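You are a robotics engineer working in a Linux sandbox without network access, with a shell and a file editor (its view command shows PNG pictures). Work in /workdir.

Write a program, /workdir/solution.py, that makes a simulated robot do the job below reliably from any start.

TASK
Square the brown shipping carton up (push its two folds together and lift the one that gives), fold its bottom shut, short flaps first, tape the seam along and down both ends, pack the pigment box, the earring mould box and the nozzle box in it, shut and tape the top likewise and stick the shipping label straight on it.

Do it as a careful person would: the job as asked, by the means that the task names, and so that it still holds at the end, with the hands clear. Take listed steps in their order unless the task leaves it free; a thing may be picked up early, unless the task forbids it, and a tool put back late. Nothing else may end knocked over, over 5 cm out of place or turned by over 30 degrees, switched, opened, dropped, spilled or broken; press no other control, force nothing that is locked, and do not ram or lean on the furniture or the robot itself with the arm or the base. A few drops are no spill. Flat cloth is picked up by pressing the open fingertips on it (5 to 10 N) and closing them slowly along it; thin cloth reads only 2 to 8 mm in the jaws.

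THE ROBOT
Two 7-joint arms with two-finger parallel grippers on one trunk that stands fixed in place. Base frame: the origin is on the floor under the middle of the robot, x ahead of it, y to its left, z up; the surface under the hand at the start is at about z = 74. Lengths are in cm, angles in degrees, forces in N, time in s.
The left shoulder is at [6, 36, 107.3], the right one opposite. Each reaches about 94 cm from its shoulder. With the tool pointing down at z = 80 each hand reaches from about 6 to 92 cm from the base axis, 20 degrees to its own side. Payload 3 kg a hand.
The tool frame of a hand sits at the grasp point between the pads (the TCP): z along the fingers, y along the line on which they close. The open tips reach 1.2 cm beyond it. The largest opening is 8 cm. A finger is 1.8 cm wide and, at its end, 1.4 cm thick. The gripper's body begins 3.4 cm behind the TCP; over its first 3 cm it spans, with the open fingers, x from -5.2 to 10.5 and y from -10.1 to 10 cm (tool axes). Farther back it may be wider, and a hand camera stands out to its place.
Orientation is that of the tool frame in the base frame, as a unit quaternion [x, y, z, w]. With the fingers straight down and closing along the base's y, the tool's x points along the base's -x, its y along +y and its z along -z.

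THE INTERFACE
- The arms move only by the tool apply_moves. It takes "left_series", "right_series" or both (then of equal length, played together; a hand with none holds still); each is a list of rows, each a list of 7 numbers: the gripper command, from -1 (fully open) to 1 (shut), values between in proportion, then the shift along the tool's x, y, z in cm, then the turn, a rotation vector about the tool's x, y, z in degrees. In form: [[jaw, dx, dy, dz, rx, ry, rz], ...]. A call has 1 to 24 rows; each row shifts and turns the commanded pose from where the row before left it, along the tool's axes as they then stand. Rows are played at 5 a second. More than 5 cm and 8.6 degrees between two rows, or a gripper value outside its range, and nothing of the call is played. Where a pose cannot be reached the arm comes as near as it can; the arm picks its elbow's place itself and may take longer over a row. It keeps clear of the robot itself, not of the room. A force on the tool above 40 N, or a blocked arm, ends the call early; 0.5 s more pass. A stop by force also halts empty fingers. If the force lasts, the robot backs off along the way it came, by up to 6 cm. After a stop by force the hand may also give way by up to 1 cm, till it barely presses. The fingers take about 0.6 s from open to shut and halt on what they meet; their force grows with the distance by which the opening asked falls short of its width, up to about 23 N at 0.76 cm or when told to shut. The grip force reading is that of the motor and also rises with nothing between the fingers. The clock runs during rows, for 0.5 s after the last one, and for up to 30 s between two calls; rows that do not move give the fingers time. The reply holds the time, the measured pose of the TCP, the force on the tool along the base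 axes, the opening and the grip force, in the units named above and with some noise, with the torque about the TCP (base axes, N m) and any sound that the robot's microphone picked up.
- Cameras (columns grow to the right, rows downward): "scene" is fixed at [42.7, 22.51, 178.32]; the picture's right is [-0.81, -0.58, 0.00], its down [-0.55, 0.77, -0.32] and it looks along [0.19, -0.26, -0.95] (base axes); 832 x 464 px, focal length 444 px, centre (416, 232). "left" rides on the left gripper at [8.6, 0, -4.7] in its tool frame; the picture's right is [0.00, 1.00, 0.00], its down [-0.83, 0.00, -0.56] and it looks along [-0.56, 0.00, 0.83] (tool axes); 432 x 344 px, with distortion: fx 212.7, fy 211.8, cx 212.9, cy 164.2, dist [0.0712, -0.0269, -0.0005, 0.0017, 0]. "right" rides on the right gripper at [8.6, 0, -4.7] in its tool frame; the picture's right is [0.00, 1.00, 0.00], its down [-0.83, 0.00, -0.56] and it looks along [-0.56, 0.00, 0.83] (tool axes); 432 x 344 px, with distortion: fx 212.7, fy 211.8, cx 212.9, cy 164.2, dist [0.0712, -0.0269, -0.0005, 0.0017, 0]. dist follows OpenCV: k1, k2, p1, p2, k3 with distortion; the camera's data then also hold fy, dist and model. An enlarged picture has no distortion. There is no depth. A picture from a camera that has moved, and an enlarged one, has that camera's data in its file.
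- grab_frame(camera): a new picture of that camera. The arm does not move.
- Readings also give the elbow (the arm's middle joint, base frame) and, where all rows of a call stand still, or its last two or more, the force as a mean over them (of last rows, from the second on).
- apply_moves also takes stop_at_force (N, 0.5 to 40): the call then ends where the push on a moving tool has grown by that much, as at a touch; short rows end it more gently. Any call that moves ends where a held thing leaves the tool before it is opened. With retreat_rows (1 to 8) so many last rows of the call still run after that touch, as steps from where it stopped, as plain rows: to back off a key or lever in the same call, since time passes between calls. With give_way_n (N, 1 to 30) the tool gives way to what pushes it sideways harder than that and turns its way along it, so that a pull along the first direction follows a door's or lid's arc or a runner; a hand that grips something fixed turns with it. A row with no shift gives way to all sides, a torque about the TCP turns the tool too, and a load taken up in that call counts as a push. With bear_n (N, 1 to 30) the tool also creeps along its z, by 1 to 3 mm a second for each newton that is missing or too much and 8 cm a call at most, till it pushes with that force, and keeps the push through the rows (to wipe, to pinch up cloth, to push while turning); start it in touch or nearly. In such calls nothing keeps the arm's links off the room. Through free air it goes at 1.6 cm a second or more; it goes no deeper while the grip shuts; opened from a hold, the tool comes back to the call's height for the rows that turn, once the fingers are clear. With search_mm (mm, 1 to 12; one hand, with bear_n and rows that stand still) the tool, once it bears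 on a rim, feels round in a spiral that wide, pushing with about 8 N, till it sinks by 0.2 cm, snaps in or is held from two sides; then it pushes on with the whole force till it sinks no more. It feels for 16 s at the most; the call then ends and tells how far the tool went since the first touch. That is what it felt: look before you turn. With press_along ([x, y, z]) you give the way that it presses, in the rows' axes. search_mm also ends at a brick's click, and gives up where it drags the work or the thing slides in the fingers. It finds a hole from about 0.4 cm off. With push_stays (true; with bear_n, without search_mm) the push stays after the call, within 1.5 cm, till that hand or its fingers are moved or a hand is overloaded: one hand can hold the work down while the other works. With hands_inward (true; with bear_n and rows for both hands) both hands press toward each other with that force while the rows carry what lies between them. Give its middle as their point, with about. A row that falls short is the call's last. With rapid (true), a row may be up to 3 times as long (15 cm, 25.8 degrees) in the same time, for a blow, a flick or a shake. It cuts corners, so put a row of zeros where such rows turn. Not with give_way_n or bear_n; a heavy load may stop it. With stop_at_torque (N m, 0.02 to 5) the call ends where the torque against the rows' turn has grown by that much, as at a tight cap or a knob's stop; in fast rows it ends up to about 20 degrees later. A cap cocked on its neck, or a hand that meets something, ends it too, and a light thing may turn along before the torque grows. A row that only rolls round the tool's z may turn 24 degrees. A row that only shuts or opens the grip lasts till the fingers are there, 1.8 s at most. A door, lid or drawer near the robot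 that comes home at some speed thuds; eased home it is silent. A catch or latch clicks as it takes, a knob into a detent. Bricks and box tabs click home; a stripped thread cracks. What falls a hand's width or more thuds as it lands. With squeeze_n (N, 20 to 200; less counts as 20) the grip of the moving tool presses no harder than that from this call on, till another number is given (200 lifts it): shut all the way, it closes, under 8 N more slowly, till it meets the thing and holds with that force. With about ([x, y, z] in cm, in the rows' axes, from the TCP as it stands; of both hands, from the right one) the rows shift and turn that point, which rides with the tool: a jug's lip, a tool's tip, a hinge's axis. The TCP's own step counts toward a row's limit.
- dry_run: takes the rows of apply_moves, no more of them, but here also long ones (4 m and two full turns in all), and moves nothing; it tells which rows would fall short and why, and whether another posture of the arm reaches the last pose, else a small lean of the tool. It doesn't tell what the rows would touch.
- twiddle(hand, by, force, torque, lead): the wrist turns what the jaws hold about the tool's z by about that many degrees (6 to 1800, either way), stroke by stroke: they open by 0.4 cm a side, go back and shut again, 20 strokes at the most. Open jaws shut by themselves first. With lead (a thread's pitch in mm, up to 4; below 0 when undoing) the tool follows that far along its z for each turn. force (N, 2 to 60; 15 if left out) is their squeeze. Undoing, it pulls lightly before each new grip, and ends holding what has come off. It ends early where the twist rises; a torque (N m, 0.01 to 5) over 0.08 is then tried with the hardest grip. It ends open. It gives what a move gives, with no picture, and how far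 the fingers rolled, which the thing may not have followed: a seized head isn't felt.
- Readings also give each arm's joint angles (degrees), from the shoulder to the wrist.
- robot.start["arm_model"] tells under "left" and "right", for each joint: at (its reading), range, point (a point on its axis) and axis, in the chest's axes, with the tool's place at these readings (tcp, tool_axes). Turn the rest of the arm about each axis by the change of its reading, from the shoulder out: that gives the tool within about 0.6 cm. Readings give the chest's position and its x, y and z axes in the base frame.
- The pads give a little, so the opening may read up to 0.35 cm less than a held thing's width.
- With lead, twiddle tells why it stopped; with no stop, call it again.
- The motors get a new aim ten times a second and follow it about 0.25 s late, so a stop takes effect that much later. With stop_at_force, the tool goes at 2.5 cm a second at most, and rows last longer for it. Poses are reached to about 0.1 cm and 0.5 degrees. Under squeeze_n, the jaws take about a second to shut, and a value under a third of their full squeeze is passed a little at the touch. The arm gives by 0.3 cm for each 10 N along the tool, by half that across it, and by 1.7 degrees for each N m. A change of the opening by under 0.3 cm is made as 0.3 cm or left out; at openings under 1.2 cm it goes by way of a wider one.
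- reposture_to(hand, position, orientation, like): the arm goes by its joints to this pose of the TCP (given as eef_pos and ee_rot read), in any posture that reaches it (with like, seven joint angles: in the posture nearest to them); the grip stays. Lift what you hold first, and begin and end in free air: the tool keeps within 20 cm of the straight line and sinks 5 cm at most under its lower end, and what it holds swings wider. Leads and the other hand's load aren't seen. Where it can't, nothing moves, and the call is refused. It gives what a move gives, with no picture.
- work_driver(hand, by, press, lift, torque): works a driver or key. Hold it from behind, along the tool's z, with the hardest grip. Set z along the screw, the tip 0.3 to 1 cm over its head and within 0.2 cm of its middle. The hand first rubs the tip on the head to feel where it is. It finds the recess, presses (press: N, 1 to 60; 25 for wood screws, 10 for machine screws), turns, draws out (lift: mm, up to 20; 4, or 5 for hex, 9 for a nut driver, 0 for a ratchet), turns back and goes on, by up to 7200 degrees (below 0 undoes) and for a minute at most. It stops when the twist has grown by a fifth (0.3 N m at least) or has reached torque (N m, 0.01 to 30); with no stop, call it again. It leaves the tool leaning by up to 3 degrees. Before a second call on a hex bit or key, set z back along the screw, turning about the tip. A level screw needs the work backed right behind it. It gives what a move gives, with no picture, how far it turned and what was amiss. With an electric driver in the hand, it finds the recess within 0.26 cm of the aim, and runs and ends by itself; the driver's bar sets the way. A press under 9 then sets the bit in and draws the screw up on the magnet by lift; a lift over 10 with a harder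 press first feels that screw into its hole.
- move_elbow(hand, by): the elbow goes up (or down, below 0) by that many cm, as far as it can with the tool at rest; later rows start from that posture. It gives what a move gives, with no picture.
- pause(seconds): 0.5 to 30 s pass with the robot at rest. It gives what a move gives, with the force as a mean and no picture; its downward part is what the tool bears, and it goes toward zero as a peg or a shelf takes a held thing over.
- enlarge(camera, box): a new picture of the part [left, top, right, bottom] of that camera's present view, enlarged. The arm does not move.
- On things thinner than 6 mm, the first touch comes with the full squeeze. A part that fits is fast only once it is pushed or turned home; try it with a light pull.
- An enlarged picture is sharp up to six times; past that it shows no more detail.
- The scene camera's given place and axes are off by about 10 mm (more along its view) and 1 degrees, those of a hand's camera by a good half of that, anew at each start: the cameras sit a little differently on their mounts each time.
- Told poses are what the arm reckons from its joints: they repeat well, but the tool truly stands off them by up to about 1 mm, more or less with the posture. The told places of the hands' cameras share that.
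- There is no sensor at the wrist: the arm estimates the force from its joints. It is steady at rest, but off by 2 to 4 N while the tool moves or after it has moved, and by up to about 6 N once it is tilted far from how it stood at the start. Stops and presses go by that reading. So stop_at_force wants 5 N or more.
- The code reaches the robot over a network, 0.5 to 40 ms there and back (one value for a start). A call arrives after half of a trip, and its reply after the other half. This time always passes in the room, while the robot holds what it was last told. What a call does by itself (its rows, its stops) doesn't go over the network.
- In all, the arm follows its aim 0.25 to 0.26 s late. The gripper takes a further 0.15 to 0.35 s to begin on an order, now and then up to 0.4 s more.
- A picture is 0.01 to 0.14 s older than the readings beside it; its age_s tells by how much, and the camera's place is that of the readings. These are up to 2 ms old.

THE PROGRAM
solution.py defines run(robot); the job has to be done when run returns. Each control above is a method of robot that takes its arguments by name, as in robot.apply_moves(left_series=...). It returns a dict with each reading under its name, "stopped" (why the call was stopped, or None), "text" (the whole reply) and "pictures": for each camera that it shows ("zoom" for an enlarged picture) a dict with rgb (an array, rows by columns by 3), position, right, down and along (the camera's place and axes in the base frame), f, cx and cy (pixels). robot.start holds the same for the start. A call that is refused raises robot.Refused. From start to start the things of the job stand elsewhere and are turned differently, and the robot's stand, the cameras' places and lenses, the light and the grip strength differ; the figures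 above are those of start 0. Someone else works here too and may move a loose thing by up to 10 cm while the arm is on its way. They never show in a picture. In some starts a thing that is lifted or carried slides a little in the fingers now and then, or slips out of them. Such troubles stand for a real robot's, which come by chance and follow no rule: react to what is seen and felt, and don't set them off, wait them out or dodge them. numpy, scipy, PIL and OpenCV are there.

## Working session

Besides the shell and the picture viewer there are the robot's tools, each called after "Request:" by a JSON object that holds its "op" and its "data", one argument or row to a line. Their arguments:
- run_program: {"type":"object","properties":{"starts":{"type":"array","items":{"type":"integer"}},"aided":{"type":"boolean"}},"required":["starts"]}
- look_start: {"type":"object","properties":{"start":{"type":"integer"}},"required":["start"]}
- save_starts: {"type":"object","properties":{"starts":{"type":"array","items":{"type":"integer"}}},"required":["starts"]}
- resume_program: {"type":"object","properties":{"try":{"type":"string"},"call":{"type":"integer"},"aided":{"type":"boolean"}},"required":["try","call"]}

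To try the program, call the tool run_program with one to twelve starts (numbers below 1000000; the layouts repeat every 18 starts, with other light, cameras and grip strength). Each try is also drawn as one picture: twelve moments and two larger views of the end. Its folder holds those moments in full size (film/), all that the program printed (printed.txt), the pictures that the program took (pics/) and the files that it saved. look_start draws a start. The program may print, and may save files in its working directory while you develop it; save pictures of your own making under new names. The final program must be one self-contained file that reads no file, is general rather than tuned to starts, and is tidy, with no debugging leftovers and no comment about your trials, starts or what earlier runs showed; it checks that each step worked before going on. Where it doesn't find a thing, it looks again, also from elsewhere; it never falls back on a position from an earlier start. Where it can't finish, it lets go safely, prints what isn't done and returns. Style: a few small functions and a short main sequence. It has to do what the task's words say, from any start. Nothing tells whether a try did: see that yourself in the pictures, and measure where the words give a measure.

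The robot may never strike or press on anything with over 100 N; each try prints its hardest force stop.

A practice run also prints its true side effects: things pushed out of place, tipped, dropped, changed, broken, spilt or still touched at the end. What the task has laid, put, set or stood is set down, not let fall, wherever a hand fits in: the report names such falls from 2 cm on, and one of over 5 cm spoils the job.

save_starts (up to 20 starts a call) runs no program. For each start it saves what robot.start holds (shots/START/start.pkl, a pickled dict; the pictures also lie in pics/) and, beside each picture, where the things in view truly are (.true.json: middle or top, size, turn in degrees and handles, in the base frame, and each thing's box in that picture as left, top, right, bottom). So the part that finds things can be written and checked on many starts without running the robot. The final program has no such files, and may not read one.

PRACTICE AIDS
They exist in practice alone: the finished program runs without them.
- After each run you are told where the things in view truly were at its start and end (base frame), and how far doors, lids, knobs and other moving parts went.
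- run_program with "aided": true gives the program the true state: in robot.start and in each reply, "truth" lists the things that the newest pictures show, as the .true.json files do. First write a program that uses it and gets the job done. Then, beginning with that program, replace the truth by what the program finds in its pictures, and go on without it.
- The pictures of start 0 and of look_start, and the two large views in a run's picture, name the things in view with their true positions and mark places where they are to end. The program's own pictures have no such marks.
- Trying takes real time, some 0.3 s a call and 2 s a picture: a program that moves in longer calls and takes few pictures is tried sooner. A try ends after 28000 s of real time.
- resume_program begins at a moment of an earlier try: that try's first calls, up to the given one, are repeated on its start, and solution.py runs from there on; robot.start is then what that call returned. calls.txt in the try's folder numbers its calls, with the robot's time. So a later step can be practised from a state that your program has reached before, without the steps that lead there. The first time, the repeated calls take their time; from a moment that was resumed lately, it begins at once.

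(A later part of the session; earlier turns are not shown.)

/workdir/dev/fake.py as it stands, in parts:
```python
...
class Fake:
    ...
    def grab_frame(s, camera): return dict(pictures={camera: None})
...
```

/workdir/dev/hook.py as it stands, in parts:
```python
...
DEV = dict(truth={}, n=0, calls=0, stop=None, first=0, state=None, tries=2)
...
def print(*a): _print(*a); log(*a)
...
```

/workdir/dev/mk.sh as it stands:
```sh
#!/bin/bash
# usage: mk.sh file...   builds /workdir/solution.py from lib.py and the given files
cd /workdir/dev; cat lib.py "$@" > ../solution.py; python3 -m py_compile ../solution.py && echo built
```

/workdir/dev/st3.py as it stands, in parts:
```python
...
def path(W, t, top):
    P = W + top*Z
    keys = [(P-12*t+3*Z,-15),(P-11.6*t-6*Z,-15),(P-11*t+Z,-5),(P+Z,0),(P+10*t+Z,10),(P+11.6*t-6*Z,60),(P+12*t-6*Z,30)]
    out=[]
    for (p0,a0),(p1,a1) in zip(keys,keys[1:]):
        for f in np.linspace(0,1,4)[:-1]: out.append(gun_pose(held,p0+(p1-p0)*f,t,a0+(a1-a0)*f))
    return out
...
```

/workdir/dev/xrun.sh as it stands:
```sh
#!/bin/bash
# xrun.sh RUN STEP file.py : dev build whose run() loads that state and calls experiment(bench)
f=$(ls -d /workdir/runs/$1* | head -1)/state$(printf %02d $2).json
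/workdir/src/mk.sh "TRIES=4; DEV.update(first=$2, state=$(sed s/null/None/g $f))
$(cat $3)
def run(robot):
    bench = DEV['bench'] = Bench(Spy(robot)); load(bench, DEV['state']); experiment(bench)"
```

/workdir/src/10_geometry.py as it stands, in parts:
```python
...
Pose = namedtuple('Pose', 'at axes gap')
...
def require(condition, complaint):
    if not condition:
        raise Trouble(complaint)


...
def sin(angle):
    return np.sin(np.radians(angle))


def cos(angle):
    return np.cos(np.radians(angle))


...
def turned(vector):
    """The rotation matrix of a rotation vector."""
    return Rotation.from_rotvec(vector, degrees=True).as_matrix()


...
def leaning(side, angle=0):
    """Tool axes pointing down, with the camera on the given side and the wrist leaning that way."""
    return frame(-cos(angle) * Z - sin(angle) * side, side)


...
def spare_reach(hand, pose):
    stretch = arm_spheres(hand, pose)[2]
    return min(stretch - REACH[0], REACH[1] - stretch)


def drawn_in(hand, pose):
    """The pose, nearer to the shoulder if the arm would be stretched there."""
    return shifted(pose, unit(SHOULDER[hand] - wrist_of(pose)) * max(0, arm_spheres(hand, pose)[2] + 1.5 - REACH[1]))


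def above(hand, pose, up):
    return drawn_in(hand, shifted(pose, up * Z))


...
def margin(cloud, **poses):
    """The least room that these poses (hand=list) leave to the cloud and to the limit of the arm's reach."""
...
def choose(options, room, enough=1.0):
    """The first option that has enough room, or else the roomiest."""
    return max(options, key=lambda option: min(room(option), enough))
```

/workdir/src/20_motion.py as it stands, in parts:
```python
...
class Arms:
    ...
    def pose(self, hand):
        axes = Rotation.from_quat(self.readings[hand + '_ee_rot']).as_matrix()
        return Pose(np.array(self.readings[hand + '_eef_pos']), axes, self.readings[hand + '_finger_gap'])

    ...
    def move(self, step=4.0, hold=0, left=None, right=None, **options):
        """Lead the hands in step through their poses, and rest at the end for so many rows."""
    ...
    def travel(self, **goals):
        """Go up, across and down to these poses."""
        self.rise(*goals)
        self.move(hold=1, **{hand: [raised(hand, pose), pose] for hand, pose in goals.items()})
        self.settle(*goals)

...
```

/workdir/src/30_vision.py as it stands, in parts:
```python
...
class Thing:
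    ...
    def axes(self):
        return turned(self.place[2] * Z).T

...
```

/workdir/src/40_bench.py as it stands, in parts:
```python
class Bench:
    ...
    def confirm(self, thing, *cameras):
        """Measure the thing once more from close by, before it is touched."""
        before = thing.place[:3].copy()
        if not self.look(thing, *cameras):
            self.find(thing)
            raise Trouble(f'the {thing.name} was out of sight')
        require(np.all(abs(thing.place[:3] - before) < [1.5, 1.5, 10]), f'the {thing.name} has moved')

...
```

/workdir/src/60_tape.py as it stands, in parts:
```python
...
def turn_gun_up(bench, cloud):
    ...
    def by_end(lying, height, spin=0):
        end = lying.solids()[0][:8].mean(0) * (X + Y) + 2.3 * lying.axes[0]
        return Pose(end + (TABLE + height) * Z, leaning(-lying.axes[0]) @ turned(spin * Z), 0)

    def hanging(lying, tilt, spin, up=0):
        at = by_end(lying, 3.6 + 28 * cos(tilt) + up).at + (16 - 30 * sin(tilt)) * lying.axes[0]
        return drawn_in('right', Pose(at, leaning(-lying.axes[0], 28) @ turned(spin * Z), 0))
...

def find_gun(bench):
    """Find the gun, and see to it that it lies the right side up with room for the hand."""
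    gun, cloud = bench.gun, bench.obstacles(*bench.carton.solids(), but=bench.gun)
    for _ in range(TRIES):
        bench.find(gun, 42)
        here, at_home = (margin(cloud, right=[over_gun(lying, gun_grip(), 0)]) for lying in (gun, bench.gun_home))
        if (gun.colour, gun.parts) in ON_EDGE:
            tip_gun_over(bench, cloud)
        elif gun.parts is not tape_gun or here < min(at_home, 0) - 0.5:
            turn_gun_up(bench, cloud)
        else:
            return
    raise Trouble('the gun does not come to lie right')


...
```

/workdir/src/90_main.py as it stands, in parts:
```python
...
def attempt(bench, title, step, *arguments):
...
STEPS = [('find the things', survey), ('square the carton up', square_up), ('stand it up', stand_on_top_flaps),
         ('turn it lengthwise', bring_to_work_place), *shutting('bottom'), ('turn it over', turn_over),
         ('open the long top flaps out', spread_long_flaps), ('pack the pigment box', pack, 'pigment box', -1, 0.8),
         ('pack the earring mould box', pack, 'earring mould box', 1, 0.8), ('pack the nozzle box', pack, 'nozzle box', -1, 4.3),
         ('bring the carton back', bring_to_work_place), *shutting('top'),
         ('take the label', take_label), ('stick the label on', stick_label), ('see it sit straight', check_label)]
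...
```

Request:
{"op": "run_program", "data": {
  "starts": [6,8,9,11,12,13],
  "aided": true
}}

```text
start 6: the program ran to its end; ended at 1068 s after 607 calls; force stops 0; side effects: pigment box was let fall 4 cm into its place; picture: runs/104_start6/film.png
truly, at the start (base frame, cm): brown shipping carton middle [67.1, -24.5, 74.2], turned -100.0 degrees; pigment box middle [92.9, -16.8, 75.7], turned 113.0 degrees; brown shipping carton inside top [62.7, -23.7, 81.3], turned -100.0 degrees; earring mould box middle [82.7, -47.7, 75.5], turned 158.0 degrees; nozzle box middle [89.2, -30.9, 75.4], turned 94.0 degrees; shipping label middle [73.4, 26.5, 81.5], turned -77.0 degrees; brown shipping carton back bottom flap middle [56.2, -36.8, 75.1], turned to 0.0 degrees (shut 90.0, open 0.0); brown shipping carton back wall middle [64.7, -38.3, 75.1], turned to 178.0 degrees (shut 90.0, open 0.0); brown shipping carton front bottom flap middle [58.6, -23.0, 74.2], turned to 0.0 degrees (shut 90.0, open 0.0); brown shipping carton left bottom flap middle [59.5, -20.1, 74.8], turned to 0.0 degrees (shut 90.0, open 0.0); brown shipping carton back top flap middle [73.2, -39.8, 75.1], turned to 0.0 degrees (shut 90.0, open 0.0); brown shipping carton left wall middle [67.6, -21.5, 74.8], turned to 2.0 degrees (shut 90.0, open 0.0); red tape gun middle [79.6, 5.0, 76.9], turned 4.0 degrees; brown shipping carton front top flap middle [75.6, -26.0, 74.2], turned to 0.0 degrees (shut 90.0, open 0.0); brown shipping carton left top flap middle [75.7, -23.0, 74.8], turned to 0.0 degrees (shut 90.0, open 0.0); label feeder middle [76.8, 27.3, 77.7], turned -77.0 degrees
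truly, at the end (base frame, cm): brown shipping carton middle [61.1, -12.8, 79.2], turned 13.0 degrees; shipping label middle [59.1, -16.8, 84.5], turned -77.0 degrees
truly, parts that move: brown shipping carton back bottom flap turns from 90 (shut) to 0 (open) degrees: 0 at the start, -95.3 to 90.9 on the way, 90 at the end; brown shipping carton back wall turns from 90 (shut) to 0 (open) degrees: 178 at the start, 45 to 178 on the way, 90.1 at the end; brown shipping carton front bottom flap turns from 90 (shut) to 0 (open) degrees: 0 at the start, -95.2 to 90.3 on the way, 90 at the end; brown shipping carton left bottom flap turns from 90 (shut) to 0 (open) degrees: 0 at the start, 0 to 109.7 on the way, 89.7 at the end; brown shipping carton back top flap turns from 90 (shut) to 0 (open) degrees: 0 at the start, -94.3 to 90.9 on the way, 90.2 at the end; brown shipping carton left wall turns from 90 (shut) to 0 (open) degrees: 2 at the start, 2 to 135 on the way, 89.9 at the end; brown shipping carton front top flap turns from 90 (shut) to 0 (open) degrees: 0 at the start, -94.5 to 90.3 on the way, 90.3 at the end; brown shipping carton left top flap turns from 90 (shut) to 0 (open) degrees: 0 at the start, -0.5 to 110.8 on the way, 89.9 at the end
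Trying to fold the near top flap: the near short flap sprang back
FINISHED 603

start 8: the program ran to its end; ended at 1117 s after 655 calls; force stops 0; side effects: pigment box was let fall 3 cm into its place; earring mould box was let fall 4 cm into its place; picture: runs/104_start8/film.png
truly, at the start (base frame, cm): brown shipping carton middle [55.5, -12.9, 74.2], turned -75.0 degrees; pigment box middle [78.2, -14.3, 75.7], turned 167.0 degrees; brown shipping carton inside top [51.2, -14.0, 81.3], turned -75.0 degrees; earring mould box middle [79.1, -26.1, 75.5], turned 27.0 degrees; nozzle box middle [77.2, -4.6, 75.4], turned 70.0 degrees; shipping label middle [55.2, 27.7, 81.5], turned -58.0 degrees; brown shipping carton back bottom flap middle [50.8, -28.6, 75.1], turned to 0.0 degrees (shut 90.0, open 0.0); brown shipping carton back wall middle [59.1, -26.4, 75.1], turned to 178.0 degrees (shut 90.0, open 0.0); brown shipping carton front bottom flap middle [47.1, -15.1, 74.2], turned to 0.0 degrees (shut 90.0, open 0.0); brown shipping carton left bottom flap middle [46.7, -12.1, 74.8], turned to 0.0 degrees (shut 90.0, open 0.0); red tape gun middle [61.5, 11.3, 76.9], turned 4.0 degrees; brown shipping carton left wall middle [54.7, -10.0, 74.8], turned to 2.0 degrees (shut 90.0, open 0.0); brown shipping carton back top flap middle [67.5, -24.1, 75.1], turned to 0.0 degrees (shut 90.0, open 0.0); label feeder middle [58.2, 29.6, 77.7], turned -58.0 degrees; brown shipping carton front top flap middle [63.8, -10.6, 74.2], turned to 0.0 degrees (shut 90.0, open 0.0); brown shipping carton left top flap middle [62.6, -7.8, 74.8], turned to 0.0 degrees (shut 90.0, open 0.0)
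truly, at the end (base frame, cm): brown shipping carton middle [57.5, -14.9, 79.2], turned 18.0 degrees; shipping label middle [55.7, -19.2, 84.5], turned -72.0 degrees; brown shipping carton left top flap middle [53.4, -23.8, 83.9], turned to 89.9 degrees (shut 90.0, open 0.0); brown shipping carton left wall middle [50.0, -24.9, 79.2], turned to 89.9 degrees (shut 90.0, open 0.0)
truly, parts that move: brown shipping carton back bottom flap turns from 90 (shut) to 0 (open) degrees: 0 at the start, -95 to 90.9 on the way, 90 at the end; brown shipping carton back wall turns from 90 (shut) to 0 (open) degrees: 178 at the start, 45 to 178 on the way, 90.1 at the end; brown shipping carton front bottom flap turns from 90 (shut) to 0 (open) degrees: 0 at the start, -94.4 to 90.3 on the way, 90 at the end; brown shipping carton left bottom flap turns from 90 (shut) to 0 (open) degrees: 0 at the start, 0 to 110.5 on the way, 89.7 at the end; brown shipping carton left wall turns from 90 (shut) to 0 (open) degrees: 2 at the start, 2 to 135 on the way, 89.9 at the end; brown shipping carton back top flap turns from 90 (shut) to 0 (open) degrees: 0 at the start, -94.6 to 90.9 on the way, 90.2 at the end; brown shipping carton front top flap turns from 90 (shut) to 0 (open) degrees: 0 at the start, -95 to 90.3 on the way, 90.3 at the end; brown shipping carton left top flap turns from 90 (shut) to 0 (open) degrees: 0 at the start, -0.2 to 109.8 on the way, 89.9 at the end
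Trying to pack the nozzle box: a move was stopped: stopped in row 4 (right hand): the held thing left the tool; the commanded pose is now the measured one
Trying to tape the top: a move was stopped: stopped in row 8 (right hand): the held thing left the tool; the commanded pose is now the measured one
Trying to tape the top: a move was stopped: stopped in row 8 (right hand): the held thing left the tool; the commanded pose is now the measured one
FINISHED 651

start 9: the program ran to its end; ended at 1091 s after 650 calls; force stops 0; side effects: pigment box was let fall 3 cm into its place; earring mould box was let fall 3 cm into its place; picture: runs/104_start9/film.png
truly, at the start (base frame, cm): brown shipping carton middle [57.6, -15.4, 74.2], turned -102.0 degrees; pigment box middle [77.0, -17.8, 75.7], turned 151.0 degrees; brown shipping carton inside top [53.3, -14.5, 81.3], turned -102.0 degrees; earring mould box middle [80.8, -5.9, 75.5], turned -179.0 degrees; nozzle box middle [68.3, 0.8, 75.4], turned 156.0 degrees; shipping label middle [49.6, 31.8, 81.5], turned -83.0 degrees; red tape gun middle [63.4, 14.9, 76.9], turned 0.0 degrees; brown shipping carton back top flap middle [63.3, -30.8, 75.1], turned to 0.0 degrees (shut 90.0, open 0.0); brown shipping carton back wall middle [54.8, -29.1, 75.1], turned to 178.0 degrees (shut 90.0, open 0.0); label feeder middle [53.1, 32.2, 77.7], turned -83.0 degrees; brown shipping carton back bottom flap middle [46.4, -27.4, 75.1], turned to 0.0 degrees (shut 90.0, open 0.0); brown shipping carton left bottom flap middle [50.2, -10.8, 74.8], turned to 0.0 degrees (shut 90.0, open 0.0); brown shipping carton left wall middle [58.2, -12.4, 74.8], turned to 2.0 degrees (shut 90.0, open 0.0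); brown shipping carton front top flap middle [66.1, -17.1, 74.2], turned to 0.0 degrees (shut 90.0, open 0.0); brown shipping carton front bottom flap middle [49.2, -13.6, 74.2], turned to 0.0 degrees (shut 90.0, open 0.0); brown shipping carton left top flap middle [66.3, -14.1, 74.8], turned to 0.0 degrees (shut 90.0, open 0.0)
truly, at the end (base frame, cm): brown shipping carton middle [56.8, -10.0, 79.2], turned 22.0 degrees; shipping label middle [55.4, -14.2, 84.5], turned -68.0 degrees; label feeder middle [53.1, 32.2, 77.7], turned -83.0 degrees
truly, parts that move: brown shipping carton back top flap turns from 90 (shut) to 0 (open) degrees: 0 at the start, -94.9 to 90.8 on the way, 90.2 at the end; brown shipping carton back wall turns from 90 (shut) to 0 (open) degrees: 178 at the start, 45 to 178 on the way, 90.1 at the end; brown shipping carton back bottom flap turns from 90 (shut) to 0 (open) degrees: 0 at the start, -94.9 to 90.9 on the way, 90 at the end; brown shipping carton left bottom flap turns from 90 (shut) to 0 (open) degrees: 0 at the start, 0 to 110.8 on the way, 89.7 at the end; brown shipping carton left wall turns from 90 (shut) to 0 (open) degrees: 2 at the start, 2 to 135 on the way, 89.9 at the end; brown shipping carton front top flap turns from 90 (shut) to 0 (open) degrees: 0 at the start, -93.4 to 90.3 on the way, 90.3 at the end; brown shipping carton front bottom flap turns from 90 (shut) to 0 (open) degrees: 0 at the start, -93.6 to 90.3 on the way, 90 at the end; brown shipping carton left top flap turns from 90 (shut) to 0 (open) degrees: 0 at the start, -0.4 to 109.1 on the way, 90 at the end
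Trying to stick the label on: a hand could not get where it had to
While letting go: a hand could not get where it had to
Trying to stick the label on: a hand could not get where it had to
While letting go: a hand could not get where it had to
Trying to stick the label on: a hand could not get where it had to
While letting go: a hand could not get where it had to
Trying to stick the label on: a hand could not get where it had to
While letting go: a hand could not get where it had to
FAILED stick the label on

start 11: the program ran to its end; ended at 1150 s after 669 calls; force stops 1, the hardest at 44 N; side effects: po gun on the floor; pigment box was let fall 3 cm into its place; earring mould box was let fall 3 cm into its place; picture: runs/104_start11/film.png
truly, at the start (base frame, cm): brown shipping carton middle [57.2, -11.0, 74.2], turned -97.0 degrees; pigment box middle [76.7, -22.2, 75.7], turned -69.0 degrees; brown shipping carton inside top [52.7, -10.5, 81.3], turned -97.0 degrees; earring mould box middle [76.1, -34.2, 75.5], turned -130.0 degrees; nozzle box middle [79.0, -3.1, 75.4], turned -31.0 degrees; shipping label middle [67.0, 37.0, 81.5], turned -117.0 degrees; red tape gun middle [61.5, 15.8, 76.9], turned 8.0 degrees; label feeder middle [70.2, 35.4, 77.7], turned -117.0 degrees; brown shipping carton back bottom flap middle [46.8, -23.8, 75.1], turned to 0.0 degrees (shut 90.0, open 0.0); brown shipping carton back wall middle [55.4, -24.9, 75.1], turned to 178.0 degrees (shut 90.0, open 0.0); brown shipping carton left top flap middle [65.7, -9.1, 74.8], turned to 0.0 degrees (shut 90.0, open 0.0); brown shipping carton left wall middle [57.5, -8.1, 74.8], turned to 2.0 degrees (shut 90.0, open 0.0); brown shipping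 carton back top flap middle [63.9, -26.0, 75.1], turned to 0.0 degrees (shut 90.0, open 0.0); brown shipping carton left bottom flap middle [49.4, -7.0, 74.8], turned to 0.0 degrees (shut 90.0, open 0.0); brown shipping carton front top flap middle [65.7, -12.1, 74.2], turned to 0.0 degrees (shut 90.0, open 0.0); brown shipping carton front bottom flap middle [48.6, -9.9, 74.2], turned to 0.0 degrees (shut 90.0, open 0.0)
truly, at the end (base frame, cm): brown shipping carton middle [57.9, -10.5, 79.2], turned 15.0 degrees; shipping label middle [67.0, 37.0, 81.5], turned -117.0 degrees
truly, parts that move: brown shipping carton back bottom flap turns from 90 (shut) to 0 (open) degrees: 0 at the start, -96.2 to 90.8 on the way, 90 at the end; brown shipping carton back wall turns from 90 (shut) to 0 (open) degrees: 178 at the start, 45 to 178 on the way, 90.1 at the end; brown shipping carton left top flap turns from 90 (shut) to 0 (open) degrees: 0 at the start, -0.3 to 109.1 on the way, 90 at the end; brown shipping carton left wall turns from 90 (shut) to 0 (open) degrees: 2 at the start, 2 to 135 on the way, 89.9 at the end; brown shipping carton back top flap turns from 90 (shut) to 0 (open) degrees: 0 at the start, -95.6 to 90.9 on the way, 90.3 at the end; brown shipping carton left bottom flap turns from 90 (shut) to 0 (open) degrees: 0 at the start, 0 to 110.7 on the way, 89.7 at the end; brown shipping carton front top flap turns from 90 (shut) to 0 (open) degrees: 0 at the start, -94.5 to 90.3 on the way, 90.3 at the end; brown shipping carton front bottom flap turns from 90 (shut) to 0 (open) degrees: 0 at the start, -95 to 90.3 on the way, 90 at the end
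Trying to tape the bottom: a move was stopped: stopped in row 7 (right hand): the held thing left the tool; the commanded pose is now the measured one
Trying to pack the nozzle box: the nozzle box was out of sight
Trying to put the tape gun back: a move was stopped: stopped in row 16 (right hand): the force on the tool passed its limit at 44 N (the readings are from after the stop); the commanded pose is now the measured one
Trying to put the tape gun back: the tape gun is not to be seen
Trying to put the tape gun back: the tape gun is not to be seen
Trying to put the tape gun back: the tape gun is not to be seen
FAILED put the tape gun back

start 12: the program ran to its end; ended at 986 s after 583 calls; force stops 0; side effects: pigment box was let fall 3 cm into its place; earring mould box was let fall 4 cm into its place; picture: runs/104_start12/film.png
truly, at the start (base frame, cm): brown shipping carton middle [52.0, -11.1, 74.2], turned -86.0 degrees; pigment box middle [77.6, -11.7, 75.7], turned 134.0 degrees; brown shipping carton inside top [47.6, -11.4, 81.3], turned -86.0 degrees; earring mould box middle [72.0, -26.5, 75.5], turned 59.0 degrees; nozzle box middle [76.1, 0.5, 75.4], turned 14.0 degrees; shipping label middle [59.2, 32.5, 81.5], turned -102.0 degrees; red tape gun middle [60.5, 14.8, 76.9], turned -8.0 degrees; brown shipping carton back wall middle [53.0, -25.0, 75.1], turned to 178.0 degrees (shut 90.0, open 0.0); brown shipping carton back bottom flap middle [44.4, -25.7, 75.1], turned to 0.0 degrees (shut 90.0, open 0.0); brown shipping carton back top flap middle [61.6, -24.4, 75.1], turned to 0.0 degrees (shut 90.0, open 0.0); label feeder middle [62.6, 31.8, 77.7], turned -102.0 degrees; brown shipping carton front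 bottom flap middle [43.4, -11.7, 74.2], turned to 0.0 degrees (shut 90.0, open 0.0); brown shipping carton left bottom flap middle [43.6, -8.7, 74.8], turned to 0.0 degrees (shut 90.0, open 0.0); brown shipping carton left wall middle [51.8, -8.1, 74.8], turned to 2.0 degrees (shut 90.0, open 0.0); brown shipping carton front top flap middle [60.6, -10.5, 74.2], turned to 0.0 degrees (shut 90.0, open 0.0); brown shipping carton left top flap middle [60.0, -7.5, 74.8], turned to 0.0 degrees (shut 90.0, open 0.0)
truly, at the end (base frame, cm): brown shipping carton middle [55.7, -10.2, 79.2], turned 23.0 degrees; shipping label middle [54.5, -14.9, 84.5], turned -68.0 degrees
truly, parts that move: brown shipping carton back wall turns from 90 (shut) to 0 (open) degrees: 178 at the start, 45 to 178 on the way, 90.1 at the end; brown shipping carton back bottom flap turns from 90 (shut) to 0 (open) degrees: 0 at the start, -94.8 to 90.9 on the way, 90 at the end; brown shipping carton back top flap turns from 90 (shut) to 0 (open) degrees: 0 at the start, -95.2 to 90.6 on the way, 90.2 at the end; brown shipping carton front bottom flap turns from 90 (shut) to 0 (open) degrees: 0 at the start, -94.7 to 90.3 on the way, 90 at the end; brown shipping carton left bottom flap turns from 90 (shut) to 0 (open) degrees: 0 at the start, 0 to 111.3 on the way, 89.7 at the end; brown shipping carton left wall turns from 90 (shut) to 0 (open) degrees: 2 at the start, 2 to 135 on the way, 89.9 at the end; brown shipping carton front top flap turns from 90 (shut) to 0 (open) degrees: 0 at the start, -95.2 to 90.3 on the way, 90.3 at the end; brown shipping carton left top flap turns from 90 (shut) to 0 (open) degrees: 0 at the start, -0.1 to 110.9 on the way, 89.9 at the end
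FINISHED 579

start 13: the program ran to its end; ended at 1011 s after 599 calls; force stops 0; side effects: pigment box was let fall 3 cm into its place; picture: runs/104_start13/film.png
truly, at the start (base frame, cm): brown shipping carton middle [54.6, -20.7, 74.2], turned -66.0 degrees; pigment box middle [79.3, -19.1, 75.7], turned -82.0 degrees; brown shipping carton inside top [50.5, -22.4, 81.3], turned -66.0 degrees; earring mould box middle [79.3, -44.3, 75.5], turned -103.0 degrees; nozzle box middle [67.6, -1.1, 75.4], turned -71.0 degrees; shipping label middle [60.4, 27.5, 81.5], turned -71.0 degrees; brown shipping carton back bottom flap middle [52.2, -36.9, 75.1], turned to 0.0 degrees (shut 90.0, open 0.0); red tape gun middle [63.6, 12.7, 76.9], turned -2.0 degrees; brown shipping carton front bottom flap middle [46.6, -24.1, 74.2], turned to 0.0 degrees (shut 90.0, open 0.0); brown shipping carton left bottom flap middle [45.8, -21.2, 74.8], turned to 0.0 degrees (shut 90.0, open 0.0); brown shipping carton back wall middle [60.2, -33.5, 75.1], turned to 178.0 degrees (shut 90.0, open 0.0); brown shipping carton left top flap middle [60.9, -14.6, 74.8], turned to 0.0 degrees (shut 90.0, open 0.0); brown shipping carton left wall middle [53.3, -17.9, 74.8], turned to 2.0 degrees (shut 90.0, open 0.0); label feeder middle [63.7, 28.7, 77.7], turned -71.0 degrees; brown shipping carton front top flap middle [62.5, -17.2, 74.2], turned to 0.0 degrees (shut 90.0, open 0.0); brown shipping carton back top flap middle [68.1, -30.0, 75.1], turned to 0.0 degrees (shut 90.0, open 0.0)
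truly, at the end (base frame, cm): brown shipping carton middle [56.9, -10.7, 79.2], turned 21.0 degrees; shipping label middle [55.5, -14.9, 84.6], turned -69.0 degrees
truly, parts that move: brown shipping carton back bottom flap turns from 90 (shut) to 0 (open) degrees: 0 at the start, -94.5 to 90.7 on the way, 90 at the end; brown shipping carton front bottom flap turns from 90 (shut) to 0 (open) degrees: 0 at the start, -95.4 to 90.3 on the way, 90 at the end; brown shipping carton left bottom flap turns from 90 (shut) to 0 (open) degrees: 0 at the start, 0 to 110 on the way, 89.7 at the end; brown shipping carton back wall turns from 90 (shut) to 0 (open) degrees: 178 at the start, 45 to 178 on the way, 90.2 at the end; brown shipping carton left top flap turns from 90 (shut) to 0 (open) degrees: 0 at the start, -0.3 to 108.2 on the way, 89.7 at the end; brown shipping carton left wall turns from 90 (shut) to 0 (open) degrees: 2 at the start, 2 to 135 on the way, 89.8 at the end; brown shipping carton front top flap turns from 90 (shut) to 0 (open) degrees: 0 at the start, -94.4 to 90.3 on the way, 90 at the end; brown shipping carton back top flap turns from 90 (shut) to 0 (open) degrees: 0 at the start, -94.3 to 90.9 on the way, 90 at the end
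FINISHED 595
```

```bash
cd /workdir; python3 dev/sum.py 104
```

```text
##### 104_start11
== 8 tape the bottom call 160 t 266
   . 186 tape_seam:1162  heard: thud stopped in row 7 (right hand): the held thing left the tool
Trying to tape the bottom: a move was stopped: stopped in row 7 (right hand): the held thing left the tool
== 14 pack the nozzle box call 368 t 611
  L48 nozzle  q0.42 [ 79  -3 -31] err [ -8.84  12.82 -26.57]
  L49 nozzle  q0.00 [ 79  -3 -31] err [ -8.84  12.82 -26.57]
Trying to pack the nozzle box: the nozzle box was out of sight
   . 414 reach_for:1228 r[-2  0  6]
== 19 tape the top call 511 t 866
   . 576 lay_gun_down:1077  heard: thud stopped in row 19 (right hand): the held thing left the tool
== 20 put the tape gun back call 584 t 992
  L76 tape gu q0.71 [63  3  4] err [-0.04  2.25  1.31]
  L77 tape gu q0.66 [64  2  3] err [ 0.61  1.61 -0.12]
   . 595 turn_gun_up:1039  stopped in row 16 (right hand): the force on the tool passed its limit at 44 N 
Trying to put the tape gun back: a move was stopped: stopped in row 16 (right hand): the force on the tool passed its limit at 44 N 
   . 596 put_down:1385  stopped in row 2 (right hand): the force on the tool changed by as much as was asked
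   . 598 back_off:1390  heard: thud
  L79 tape gu q0.26 [64  2  3] err [ 14.61 -11.59  -0.12]
  L80 tape gu q0.40 [64  2  3] err [ 14.61 -11.59  -0.12]
  L81 tape gu q0.26 [64  2  3] err [ 14.61 -11.59  -0.12]
Trying to put the tape gun back: the tape gun is not to be seen
  L83 tape gu q0.25 [64  2  3] err [ 14.61 -11.59  -0.12]
  L84 tape gu q0.46 [64  2  3] err [ 14.61 -11.59  -0.12]
  L85 tape gu q0.27 [64  2  3] err [ 14.61 -11.59  -0.12]
Trying to put the tape gun back: the tape gun is not to be seen
  L87 tape gu q0.25 [64  2  3] err [ 14.61 -11.59  -0.12]
  L88 tape gu q0.46 [64  2  3] err [ 14.61 -11.59  -0.12]
  L89 tape gu q0.27 [64  2  3] err [ 14.61 -11.59  -0.12]
Trying to put the tape gun back: the tape gun is not to be seen
FAILED put the tape gun back
carton 0:[57,-12,-97] 1:[56,-23,-97] 2:[54,-24,90] 3:[59,-16,19] 7:[59,-17,13] 8:[59,-17,22] 12:[53,-18,20] 14:[53,-38,10] 15:[60,-16,18]
##### 104_start12
== 0 find the things call 0 t 0
  L1 tape gu q0.98 [62 15 -7] err
  L4 label f q0.71 [ 63  32 -12] err
== 23 see it sit straight call 568 t 967
FINISHED 579
carton 0:[54,-11,-85] 1:[53,-23,-86] 2:[52,-16,91] 3:[59,-16,18] 7:[59,-17,12] 8:[59,-17,23] 12:[54,-18,21] 13:[50,-18,21] 15:[59,-16,18] 18:[59,-17,14] 19:[59,-17,22]
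##### 104_start13
== 0 find the things call 0 t 0
  L4 label f q0.71 [65 29 19] err [ 1.26  0.56 -0.49]
== 21 take the label call 553 t 930
  L70 label f q0.71 [65 29 18] err [ 1.26  0.56 -0.61]
== 23 see it sit straight call 585 t 995
FINISHED 595
carton 0:[57,-22,-67] 1:[59,-31,-67] 2:[59,-31,-77] 2:[55,-23,89] 3:[59,-17,18] 7:[59,-17,11] 8:[59,-17,21] 12:[54,-17,21] 14:[55,-22,20] 15:[60,-17,17]
##### 104_start6
== 14 pack the nozzle box call 348 t 590
  L45 nozzle  q1.00 [ 90 -31 -82] err [ 0.3  -0.04  4.17]
== 17 fold the near top flap call 436 t 750
Trying to fold the near top flap: the near short flap sprang back
== 23 see it sit straight call 593 t 1051
FINISHED 603
carton 0:[68,-24,-100] 2:[64,-26,90] 3:[63,-20,16] 7:[63,-20,12] 12:[63,-41,6] 14:[63,-51,-3] 15:[63,-19,16] 18:[63,-20,12]
##### 104_start8
== 14 pack the nozzle box call 362 t 588
   . 373 rise:272  stopped in row 4 (right hand): the held thing left the tool
Trying to pack the nozzle box: a move was stopped: stopped in row 4 (right hand): the held thing left the tool
  L50 nozzle  q0.84 [77 -5 67] err [0.26 0.23 4.67]
== 19 tape the top call 478 t 786
   . 489 rise:272  heard: thud stopped in row 8 (right hand): the held thing left the tool
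Trying to tape the top: a move was stopped: stopped in row 8 (right hand): the held thing left the tool
  L67 tape gu q0.89 [63 -3 -7] err [ 0.25  2.01 -0.09]
  L68 tape gu q0.70 [63 -3 -7] err [ 0.87  1.71 -0.45]
   . 521 turn_gun_up:1039  stopped in row 8 (right hand): the held thing left the tool
Trying to tape the top: a move was stopped: stopped in row 8 (right hand): the held thing left the tool
  L70 tape gu q0.98 [62  0 -7] err [0.32 2.29 0.2 ]
  L71 tape gu q0.71 [62  0 -8] err [0.84 1.68 0.1 ]
== 23 see it sit straight call 641 t 1101
FINISHED 651
carton 0:[55,-11,-74] 1:[59,-25,-75] 2:[55,-30,90] 3:[57,-18,18] 8:[57,-18,26] 10:[57,-19,19] 18:[59,-20,15] 19:[59,-22,6] 19:[60,-21,19]
##### 104_start9
== 22 stick the label on call 534 t 905
   . 551 stick_label:1366 r[ 0 -1 12] left hand (row 7: the arm would meet the other arm; short by 2.9 cm and 0.0 degrees)
Trying to stick the label on: a hand could not get where it had to
   . 552 back_off:1390  left hand (row 1: the arm would meet the other arm; short by 0.9 cm and 0.0 degrees)
   . 553 back_off:1390  left hand (row 1: the arm would meet the other arm; short by 1.8 cm and 0.0 degrees)
While letting go: a hand could not get where it had to
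   . 581 stick_label:1366 l[-2  2 -4] r[ 2 -3 13] left hand (row 6: the arm would meet the other arm; short by 0.3 cm and 0.0 degrees)
   . 582 stick_label:1366 l[-2  2 -4] r[ 2 -3 13] left hand (row 1: the arm would meet the other arm; short by 3.9 cm and 1.0 degrees)
Trying to stick the label on: a hand could not get where it had to
   . 583 back_off:1390 l[-2  2 -3] left hand (row 1: the arm would meet the other arm; short by 0.9 cm and 0.0 degrees)
   . 584 back_off:1390 l[-2  2 -3] left hand (row 1: the arm would meet the other arm; short by 1.8 cm and 0.0 degrees)
While letting go: a hand could not get where it had to
   . 612 stick_label:1366 r[ 1 -2 14] left hand (row 7: the arm would meet the other arm; short by 3.5 cm and 0.0 degrees)
Trying to stick the label on: a hand could not get where it had to
   . 613 back_off:1390  left hand (row 1: the arm would meet the other arm; short by 0.9 cm and 0.0 degrees)
   . 614 back_off:1390  left hand (row 1: the arm would meet the other arm; short by 1.9 cm and 0.0 degrees)
While letting go: a hand could not get where it had to
   . 642 stick_label:1366 r[ 0 -1 12] left hand (row 7: the arm would meet the other arm; short by 3.2 cm and 0.0 degrees)
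Trying to stick the label on: a hand could not get where it had to
   . 643 back_off:1390  left hand (row 1: the arm would meet the other arm; short by 0.9 cm and 0.0 degrees)
   . 644 back_off:1390  left hand (row 1: the arm would meet the other arm; short by 1.9 cm and 0.0 degrees)
While letting go: a hand could not get where it had to
FAILED stick the label on
carton 0:[58,-15,-102] 1:[55,-27,-102] 2:[54,-16,90] 3:[58,-16,17] 7:[58,-17,13] 8:[58,-17,24] 12:[53,-17,23] 15:[59,-16,18] 19:[59,-17,22]
```

```bash
cd /workdir/runs/104_start11; grep -n "gun\|put_down\|back_off" joints.txt | tail -12; ls film | tail -4; python3 -c "
import cv2,numpy as np
cv2.imwrite('/tmp/a.png',np.hstack([cv2.imread('L%03d.jpg'%n) for n in (76,77,79)]))"
```

```text
383:572 lay_gun_down:1075 5 42 34 112 -23 7 -18 | -120 58 113 156 26 62 43 |
387:576 lay_gun_down:1077 -31 -46 0 157 0 68 -31 | -90 -45 127 98 36 41 16 |
397:591 turn_gun_up:1035 -30 -45 -1 157 -1 68 -30 | 6 43 31 114 -40 33 63 |
399:593 turn_gun_up:1039 -30 -45 -1 157 -1 68 -30 | -3 9 43 111 -33 43 57 |
400:594 turn_gun_up:1039 -30 -45 -1 157 -1 68 -30 | -4 28 60 97 -53 55 -106 |
401:595 turn_gun_up:1039 -30 -45 -1 157 -1 68 -30 | -5 20 62 118 -60 45 -95 |
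402:596 put_down:1385 -30 -45 -1 157 -1 68 -30 | -4 20 61 118 -60 44 -95 |
404:598 back_off:1390 -30 -46 -1 154 -1 71 -30 | -7 16 64 120 -56 44 -97 |
423:623 back_off:1390 -30 -46 0 155 0 71 -31 | -31 -46 0 155 0 71 -31 |
438:644 back_off:1390 -30 -46 0 155 0 71 -31 | -30 -46 0 155 0 71 -31 |
453:665 back_off:1390 -30 -46 0 154 0 71 -31 | -30 -46 0 154 0 71 -31 |
454:666 back_off:1390 -30 -46 0 152 0 74 -31 | -30 -46 0 152 0 74 -31 |
08_923s.png
09_999s.png
10_1086s.png
11_1150s.png
```

View /tmp/a.png

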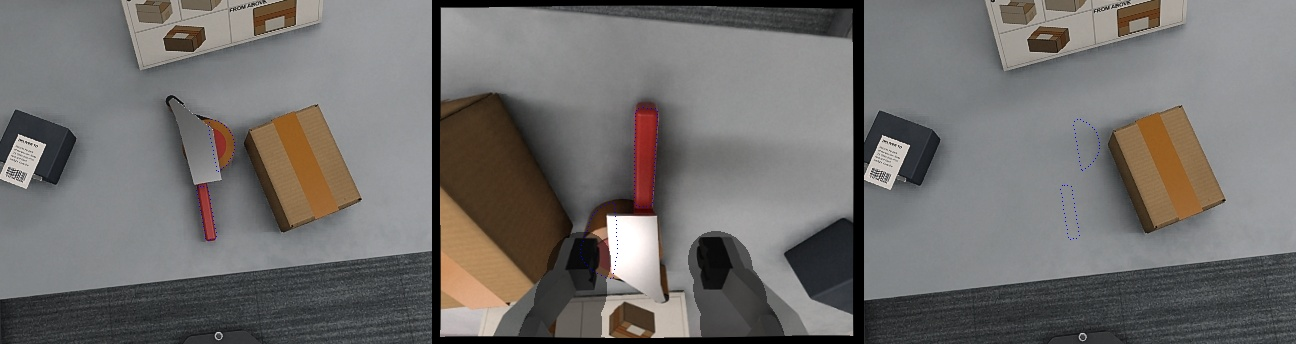

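```bash
cd /workdir; sed -n '/== 17/,/== 18/p' runs/104_start6/log.txt | cut -c1-150; cat > /tmp/e.py <<'E'
import sys; sys.path.insert(0,'dev'); from ed import sub
s=open('src/60_tape.py').read()
a=s.index('    def hanging(lying'); b=s.index('def find_gun(')
s=s[:a]+'''    def hanging(lying, nose, tilt, spin=0, up=0):
        at = by_end(lying, 28.8 * cos(tilt) + 3.2 * sin(tilt) + up).at + (nose - 30 * sin(tilt)) * lying.axes[0]
        return Pose(at, leaning(-lying.axes[0], 28) @ turned(spin * Z), 0)
    arms.travel(right=above('right', by_end(gun, 0), 16)._replace(gap=5))
    bench.confirm(gun, 'right')
    grasp = choose([by_end(gun, height) for height in (2.3, 3.2, 3.9)], lambda pose: margin(cloud, right=[pose]), 0.3)
    arms.move(1.5, 1, right=grasp._replace(gap=5))
    require(arms.grip('right', 0, squeeze_n=200) > 1.2, 'the gun is not in the fingers')
    goal = bench.gun_home if np.linalg.norm(gun.at - bench.gun_home.at) < 20 else gun
    nose = choose(range(26, 7, -2), lambda ahead: spare_reach('right', hanging(goal, ahead, 0)))
    spin = 180 * (gun.parts is not tape_gun)
    arms.move(1.5, right=[drawn_in('right', pose) for pose in (hanging(gun, 10, 0, 0, 7), hanging(goal, nose, 0, spin, 7))])
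    arms.move(1.5, 1, right=[*(hanging(goal, nose, tilt, spin) for tilt in (0, 20, 35, 50, 65)), by_end(goal, 3.8, spin)])
    arms.grip('right', 5)


'''+s[b:]
open('src/60_tape.py','w').write(s)
E
python3 /tmp/e.py; cat > dev/z1.py <<'E'
def experiment(bench):
    arms = bench.arms; old = arms.grip
    def show(tag, hand):
        bench.robot.grab_frame(camera=hand); bench.robot.grab_frame(camera='scene')
        print(tag, 'tcp', arms.pose(hand).at - [0, 0, 74], 'gap %.2f' % arms.pose(hand).gap, [(n[:3], np.round(t['centre'][2] - 74, 2)) for n, t in DEV['truth'].items() if n.endswith('box')])
    def grip(hand, gap, **k):
        show('before %.1f' % gap, hand); r = old(hand, gap, **k); show('after', hand); return r
    arms.grip = grip
    for title, step, *args in STEPS[12:14]: attempt(bench, title, step, *args)
E
dev/xrun.sh 104_start12 12 dev/z1.py; grep "== 12" runs/104_start12/log.txt
```

```text
== 17 fold the near top flap call 436 t 750
  L57 carton q0.95 [ 63 -19  16  90 -52  62 -53  10] err [-0.   -0.06 -0.03] BTF=-53 FTF=-53 RTF=64
   . 441 fold_short_flap:936 l[-4  3  0]
   . 442 fold_short_flap:937 l[-4  3  0] r[-1  0  6]
   . 443 fold_short_flap:938 l[-4  2 -1]
  L58 carton q0.97 [ 63 -19  16  90 -52  63 -53  10] err [ 0.04 -0.01  0.  ] BTF=-53 FTF=-53 LTF=64 RTF=64
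Trying to fold the near top flap: the near short flap sprang back
   . 453 back_off:1390 l[-5  1 -2]
  L59 carton q0.97 [ 63 -19  16  90 -51  63 -53  16] err [ 0.05 -0.02 -0.03] BTF=-53 FTF=-53 LTF=64 RTF=64
  L60 carton q0.97 [ 63 -19  16  91 -52  64 -53  22] err [ 0.03 -0.01 -0.09] BTF=-53 FTF=-53 LTF=64 RTF=64
   . 475 reposture:283 l[-3  3 -1]
  L61 carton q0.96 [ 63 -19  16  90 -51  64 -54  66] err [ 0.05 -0.06 -0.11] BTF=-53 FTF=-53 LTF=65 RTF=64
== 18 fold the long top flaps call 478 t 821
1548 ../solution.py
== 12 pack the pigment box call 274 t 458
```

Request:
{"op": "resume_program", "data": {
  "try": "104_start12",
  "call": 274,
  "aided": true
}}

```text
start 12: the program ran to its end; ended at 594 s after 120 calls; force stops 0; side effects: pigment box was let fall 3 cm into its place; earring mould box was let fall 4 cm into its place; picture: runs/105_start12/film.png
truly, at the start (base frame, cm): brown shipping carton middle [52.0, -11.1, 74.2], turned -86.0 degrees; pigment box middle [77.6, -11.7, 75.7], turned 134.0 degrees; brown shipping carton inside top [47.6, -11.4, 81.3], turned -86.0 degrees; earring mould box middle [72.0, -26.5, 75.5], turned 59.0 degrees; nozzle box middle [76.1, 0.5, 75.4], turned 14.0 degrees; shipping label middle [59.2, 32.5, 81.5], turned -102.0 degrees; red tape gun middle [60.5, 14.8, 76.9], turned -8.0 degrees; brown shipping carton back wall middle [53.0, -25.0, 75.1], turned to 178.0 degrees (shut 90.0, open 0.0); brown shipping carton back bottom flap middle [44.4, -25.7, 75.1], turned to 0.0 degrees (shut 90.0, open 0.0); brown shipping carton back top flap middle [61.6, -24.4, 75.1], turned to 0.0 degrees (shut 90.0, open 0.0); label feeder middle [62.6, 31.8, 77.7], turned -102.0 degrees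; brown shipping carton front bottom flap middle [43.4, -11.7, 74.2], turned to 0.0 degrees (shut 90.0, open 0.0); brown shipping carton left bottom flap middle [43.6, -8.7, 74.8], turned to 0.0 degrees (shut 90.0, open 0.0); brown shipping carton left wall middle [51.8, -8.1, 74.8], turned to 2.0 degrees (shut 90.0, open 0.0); brown shipping carton front top flap middle [60.6, -10.5, 74.2], turned to 0.0 degrees (shut 90.0, open 0.0); brown shipping carton left top flap middle [60.0, -7.5, 74.8], turned to 0.0 degrees (shut 90.0, open 0.0)
truly, at the end (base frame, cm): brown shipping carton middle [46.7, -11.3, 79.2], turned 21.0 degrees; pigment box middle [45.2, -19.5, 76.5], turned -159.0 degrees; brown shipping carton inside top [49.3, -18.0, 74.8], turned 21.0 degrees; earring mould box middle [53.7, -16.3, 76.2], turned 21.0 degrees; nozzle box middle [76.1, 0.5, 75.4], turned 14.0 degrees; shipping label middle [59.2, 32.5, 81.5], turned -102.0 degrees; brown shipping carton front top flap middle [45.7, -8.7, 86.5], turned to -52.8 degrees (shut 90.0, open 0.0); brown shipping carton back top flap middle [53.0, -27.3, 86.4], turned to -53.2 degrees (shut 90.0, open 0.0); brown shipping carton left top flap middle [39.9, -21.7, 87.5], turned to 0.1 degrees (shut 90.0, open 0.0); brown shipping carton right top flap middle [58.8, -14.3, 87.5], turned to 0.0 degrees (shut 90.0, open 0.0); brown shipping carton back wall middle [52.0, -24.7, 79.2], turned to 90.1 degrees (shut 90.0, open 0.0); brown shipping carton left wall middle [39.9, -21.7, 79.2], turned to 89.9 degrees (shut 90.0, open 0.0); red tape gun middle [60.5, 15.1, 76.9], turned -8.0 degrees; brown shipping carton right wall middle [58.8, -14.3, 79.2], turned to 89.9 degrees (shut 90.0, open 0.0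); brown shipping carton front bottom flap middle [48.0, -14.6, 74.2], turned to 90.1 degrees (shut 90.0, open 0.0); brown shipping carton back bottom flap middle [50.7, -21.4, 74.2], turned to 90.1 degrees (shut 90.0, open 0.0)
truly, parts that move: brown shipping carton back wall turns from 90 (shut) to 0 (open) degrees: 178 at the start, 45 to 178 on the way, 90.1 at the end; brown shipping carton back bottom flap turns from 90 (shut) to 0 (open) degrees: 0 at the start, -94.8 to 90.9 on the way, 90.1 at the end; brown shipping carton back top flap turns from 90 (shut) to 0 (open) degrees: 0 at the start, -95 to 3.7 on the way, -53.2 at the end; brown shipping carton front bottom flap turns from 90 (shut) to 0 (open) degrees: 0 at the start, -94.7 to 90.3 on the way, 90.1 at the end; brown shipping carton left bottom flap turns from 90 (shut) to 0 (open) degrees: 0 at the start, 0 to 111.3 on the way, 89.8 at the end; brown shipping carton left wall turns from 90 (shut) to 0 (open) degrees: 2 at the start, 2 to 135 on the way, 89.9 at the end; brown shipping carton front top flap turns from 90 (shut) to 0 (open) degrees: 0 at the start, -94.5 to 3.7 on the way, -52.8 at the end; brown shipping carton left top flap turns from 90 (shut) to 0 (open) degrees: 0 at the start, -0.2 to 0.1 on the way, 0.1 at the end
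before 0.0 tcp [ 49.34 -20.42  15.68] gap 3.99 [('pig', np.float64(1.7)), ('ear', np.float64(1.5)), ('noz', np.float64(1.4))]
after tcp [ 49.33 -20.43  15.68] gap 0.33 [('pig', np.float64(1.7)), ('ear', np.float64(1.5)), ('noz', np.float64(1.4))]
before 4.0 tcp [ 44.1  -21.81  15.69] gap 0.33 [('pig', np.float64(1.7)), ('ear', np.float64(1.5)), ('noz', np.float64(1.4))]
after tcp [ 44.1  -21.81  15.68] gap 4.05 [('pig', np.float64(1.7)), ('ear', np.float64(1.5)), ('noz', np.float64(1.4))]
before 0.0 tcp [ 77.58 -11.75   4.08] gap 6.51 [('pig', np.float64(1.7)), ('ear', np.float64(1.5)), ('noz', np.float64(1.4))]
after tcp [ 77.57 -11.73   4.1 ] gap 4.41 [('pig', np.float64(1.8)), ('ear', np.float64(1.5)), ('noz', np.float64(1.4))]
before 5.6 tcp [ 49.35 -19.55   7.55] gap 4.41 [('pig', np.float64(5.2)), ('ear', np.float64(1.5)), ('noz', np.float64(1.4))]
after tcp [ 49.41 -19.53   7.86] gap 5.61 [('pig', np.float64(2.5)), ('ear', np.float64(1.5)), ('noz', np.float64(1.4))]
before 0.0 tcp [ 44.22 -21.85  15.63] gap 3.99 [('pig', np.float64(2.5)), ('ear', np.float64(1.5)), ('noz', np.float64(1.4))]
after tcp [ 44.21 -21.85  15.63] gap 0.33 [('pig', np.float64(2.5)), ('ear', np.float64(1.5)), ('noz', np.float64(1.4))]
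before 4.0 tcp [ 39.94 -21.84  15.66] gap 0.33 [('pig', np.float64(2.5)), ('ear', np.float64(1.5)), ('noz', np.float64(1.4))]
after tcp [ 39.93 -21.84  15.65] gap 4.05 [('pig', np.float64(2.5)), ('ear', np.float64(1.5)), ('noz', np.float64(1.4))]
before 0.0 tcp [ 72.   -26.43   3.58] gap 6.81 [('pig', np.float64(2.5)), ('ear', np.float64(1.5)), ('noz', np.float64(1.4))]
after tcp [ 72.   -26.43   3.58] gap 4.68 [('pig', np.float64(2.5)), ('ear', np.float64(1.5)), ('noz', np.float64(1.4))]
before 5.9 tcp [ 53.69 -16.28   7.58] gap 4.68 [('pig', np.float64(2.5)), ('ear', np.float64(5.5)), ('noz', np.float64(1.4))]
after tcp [ 53.77 -16.26   7.98] gap 5.88 [('pig', np.float64(2.5)), ('ear', np.float64(2.2)), ('noz', np.float64(1.4))]
```

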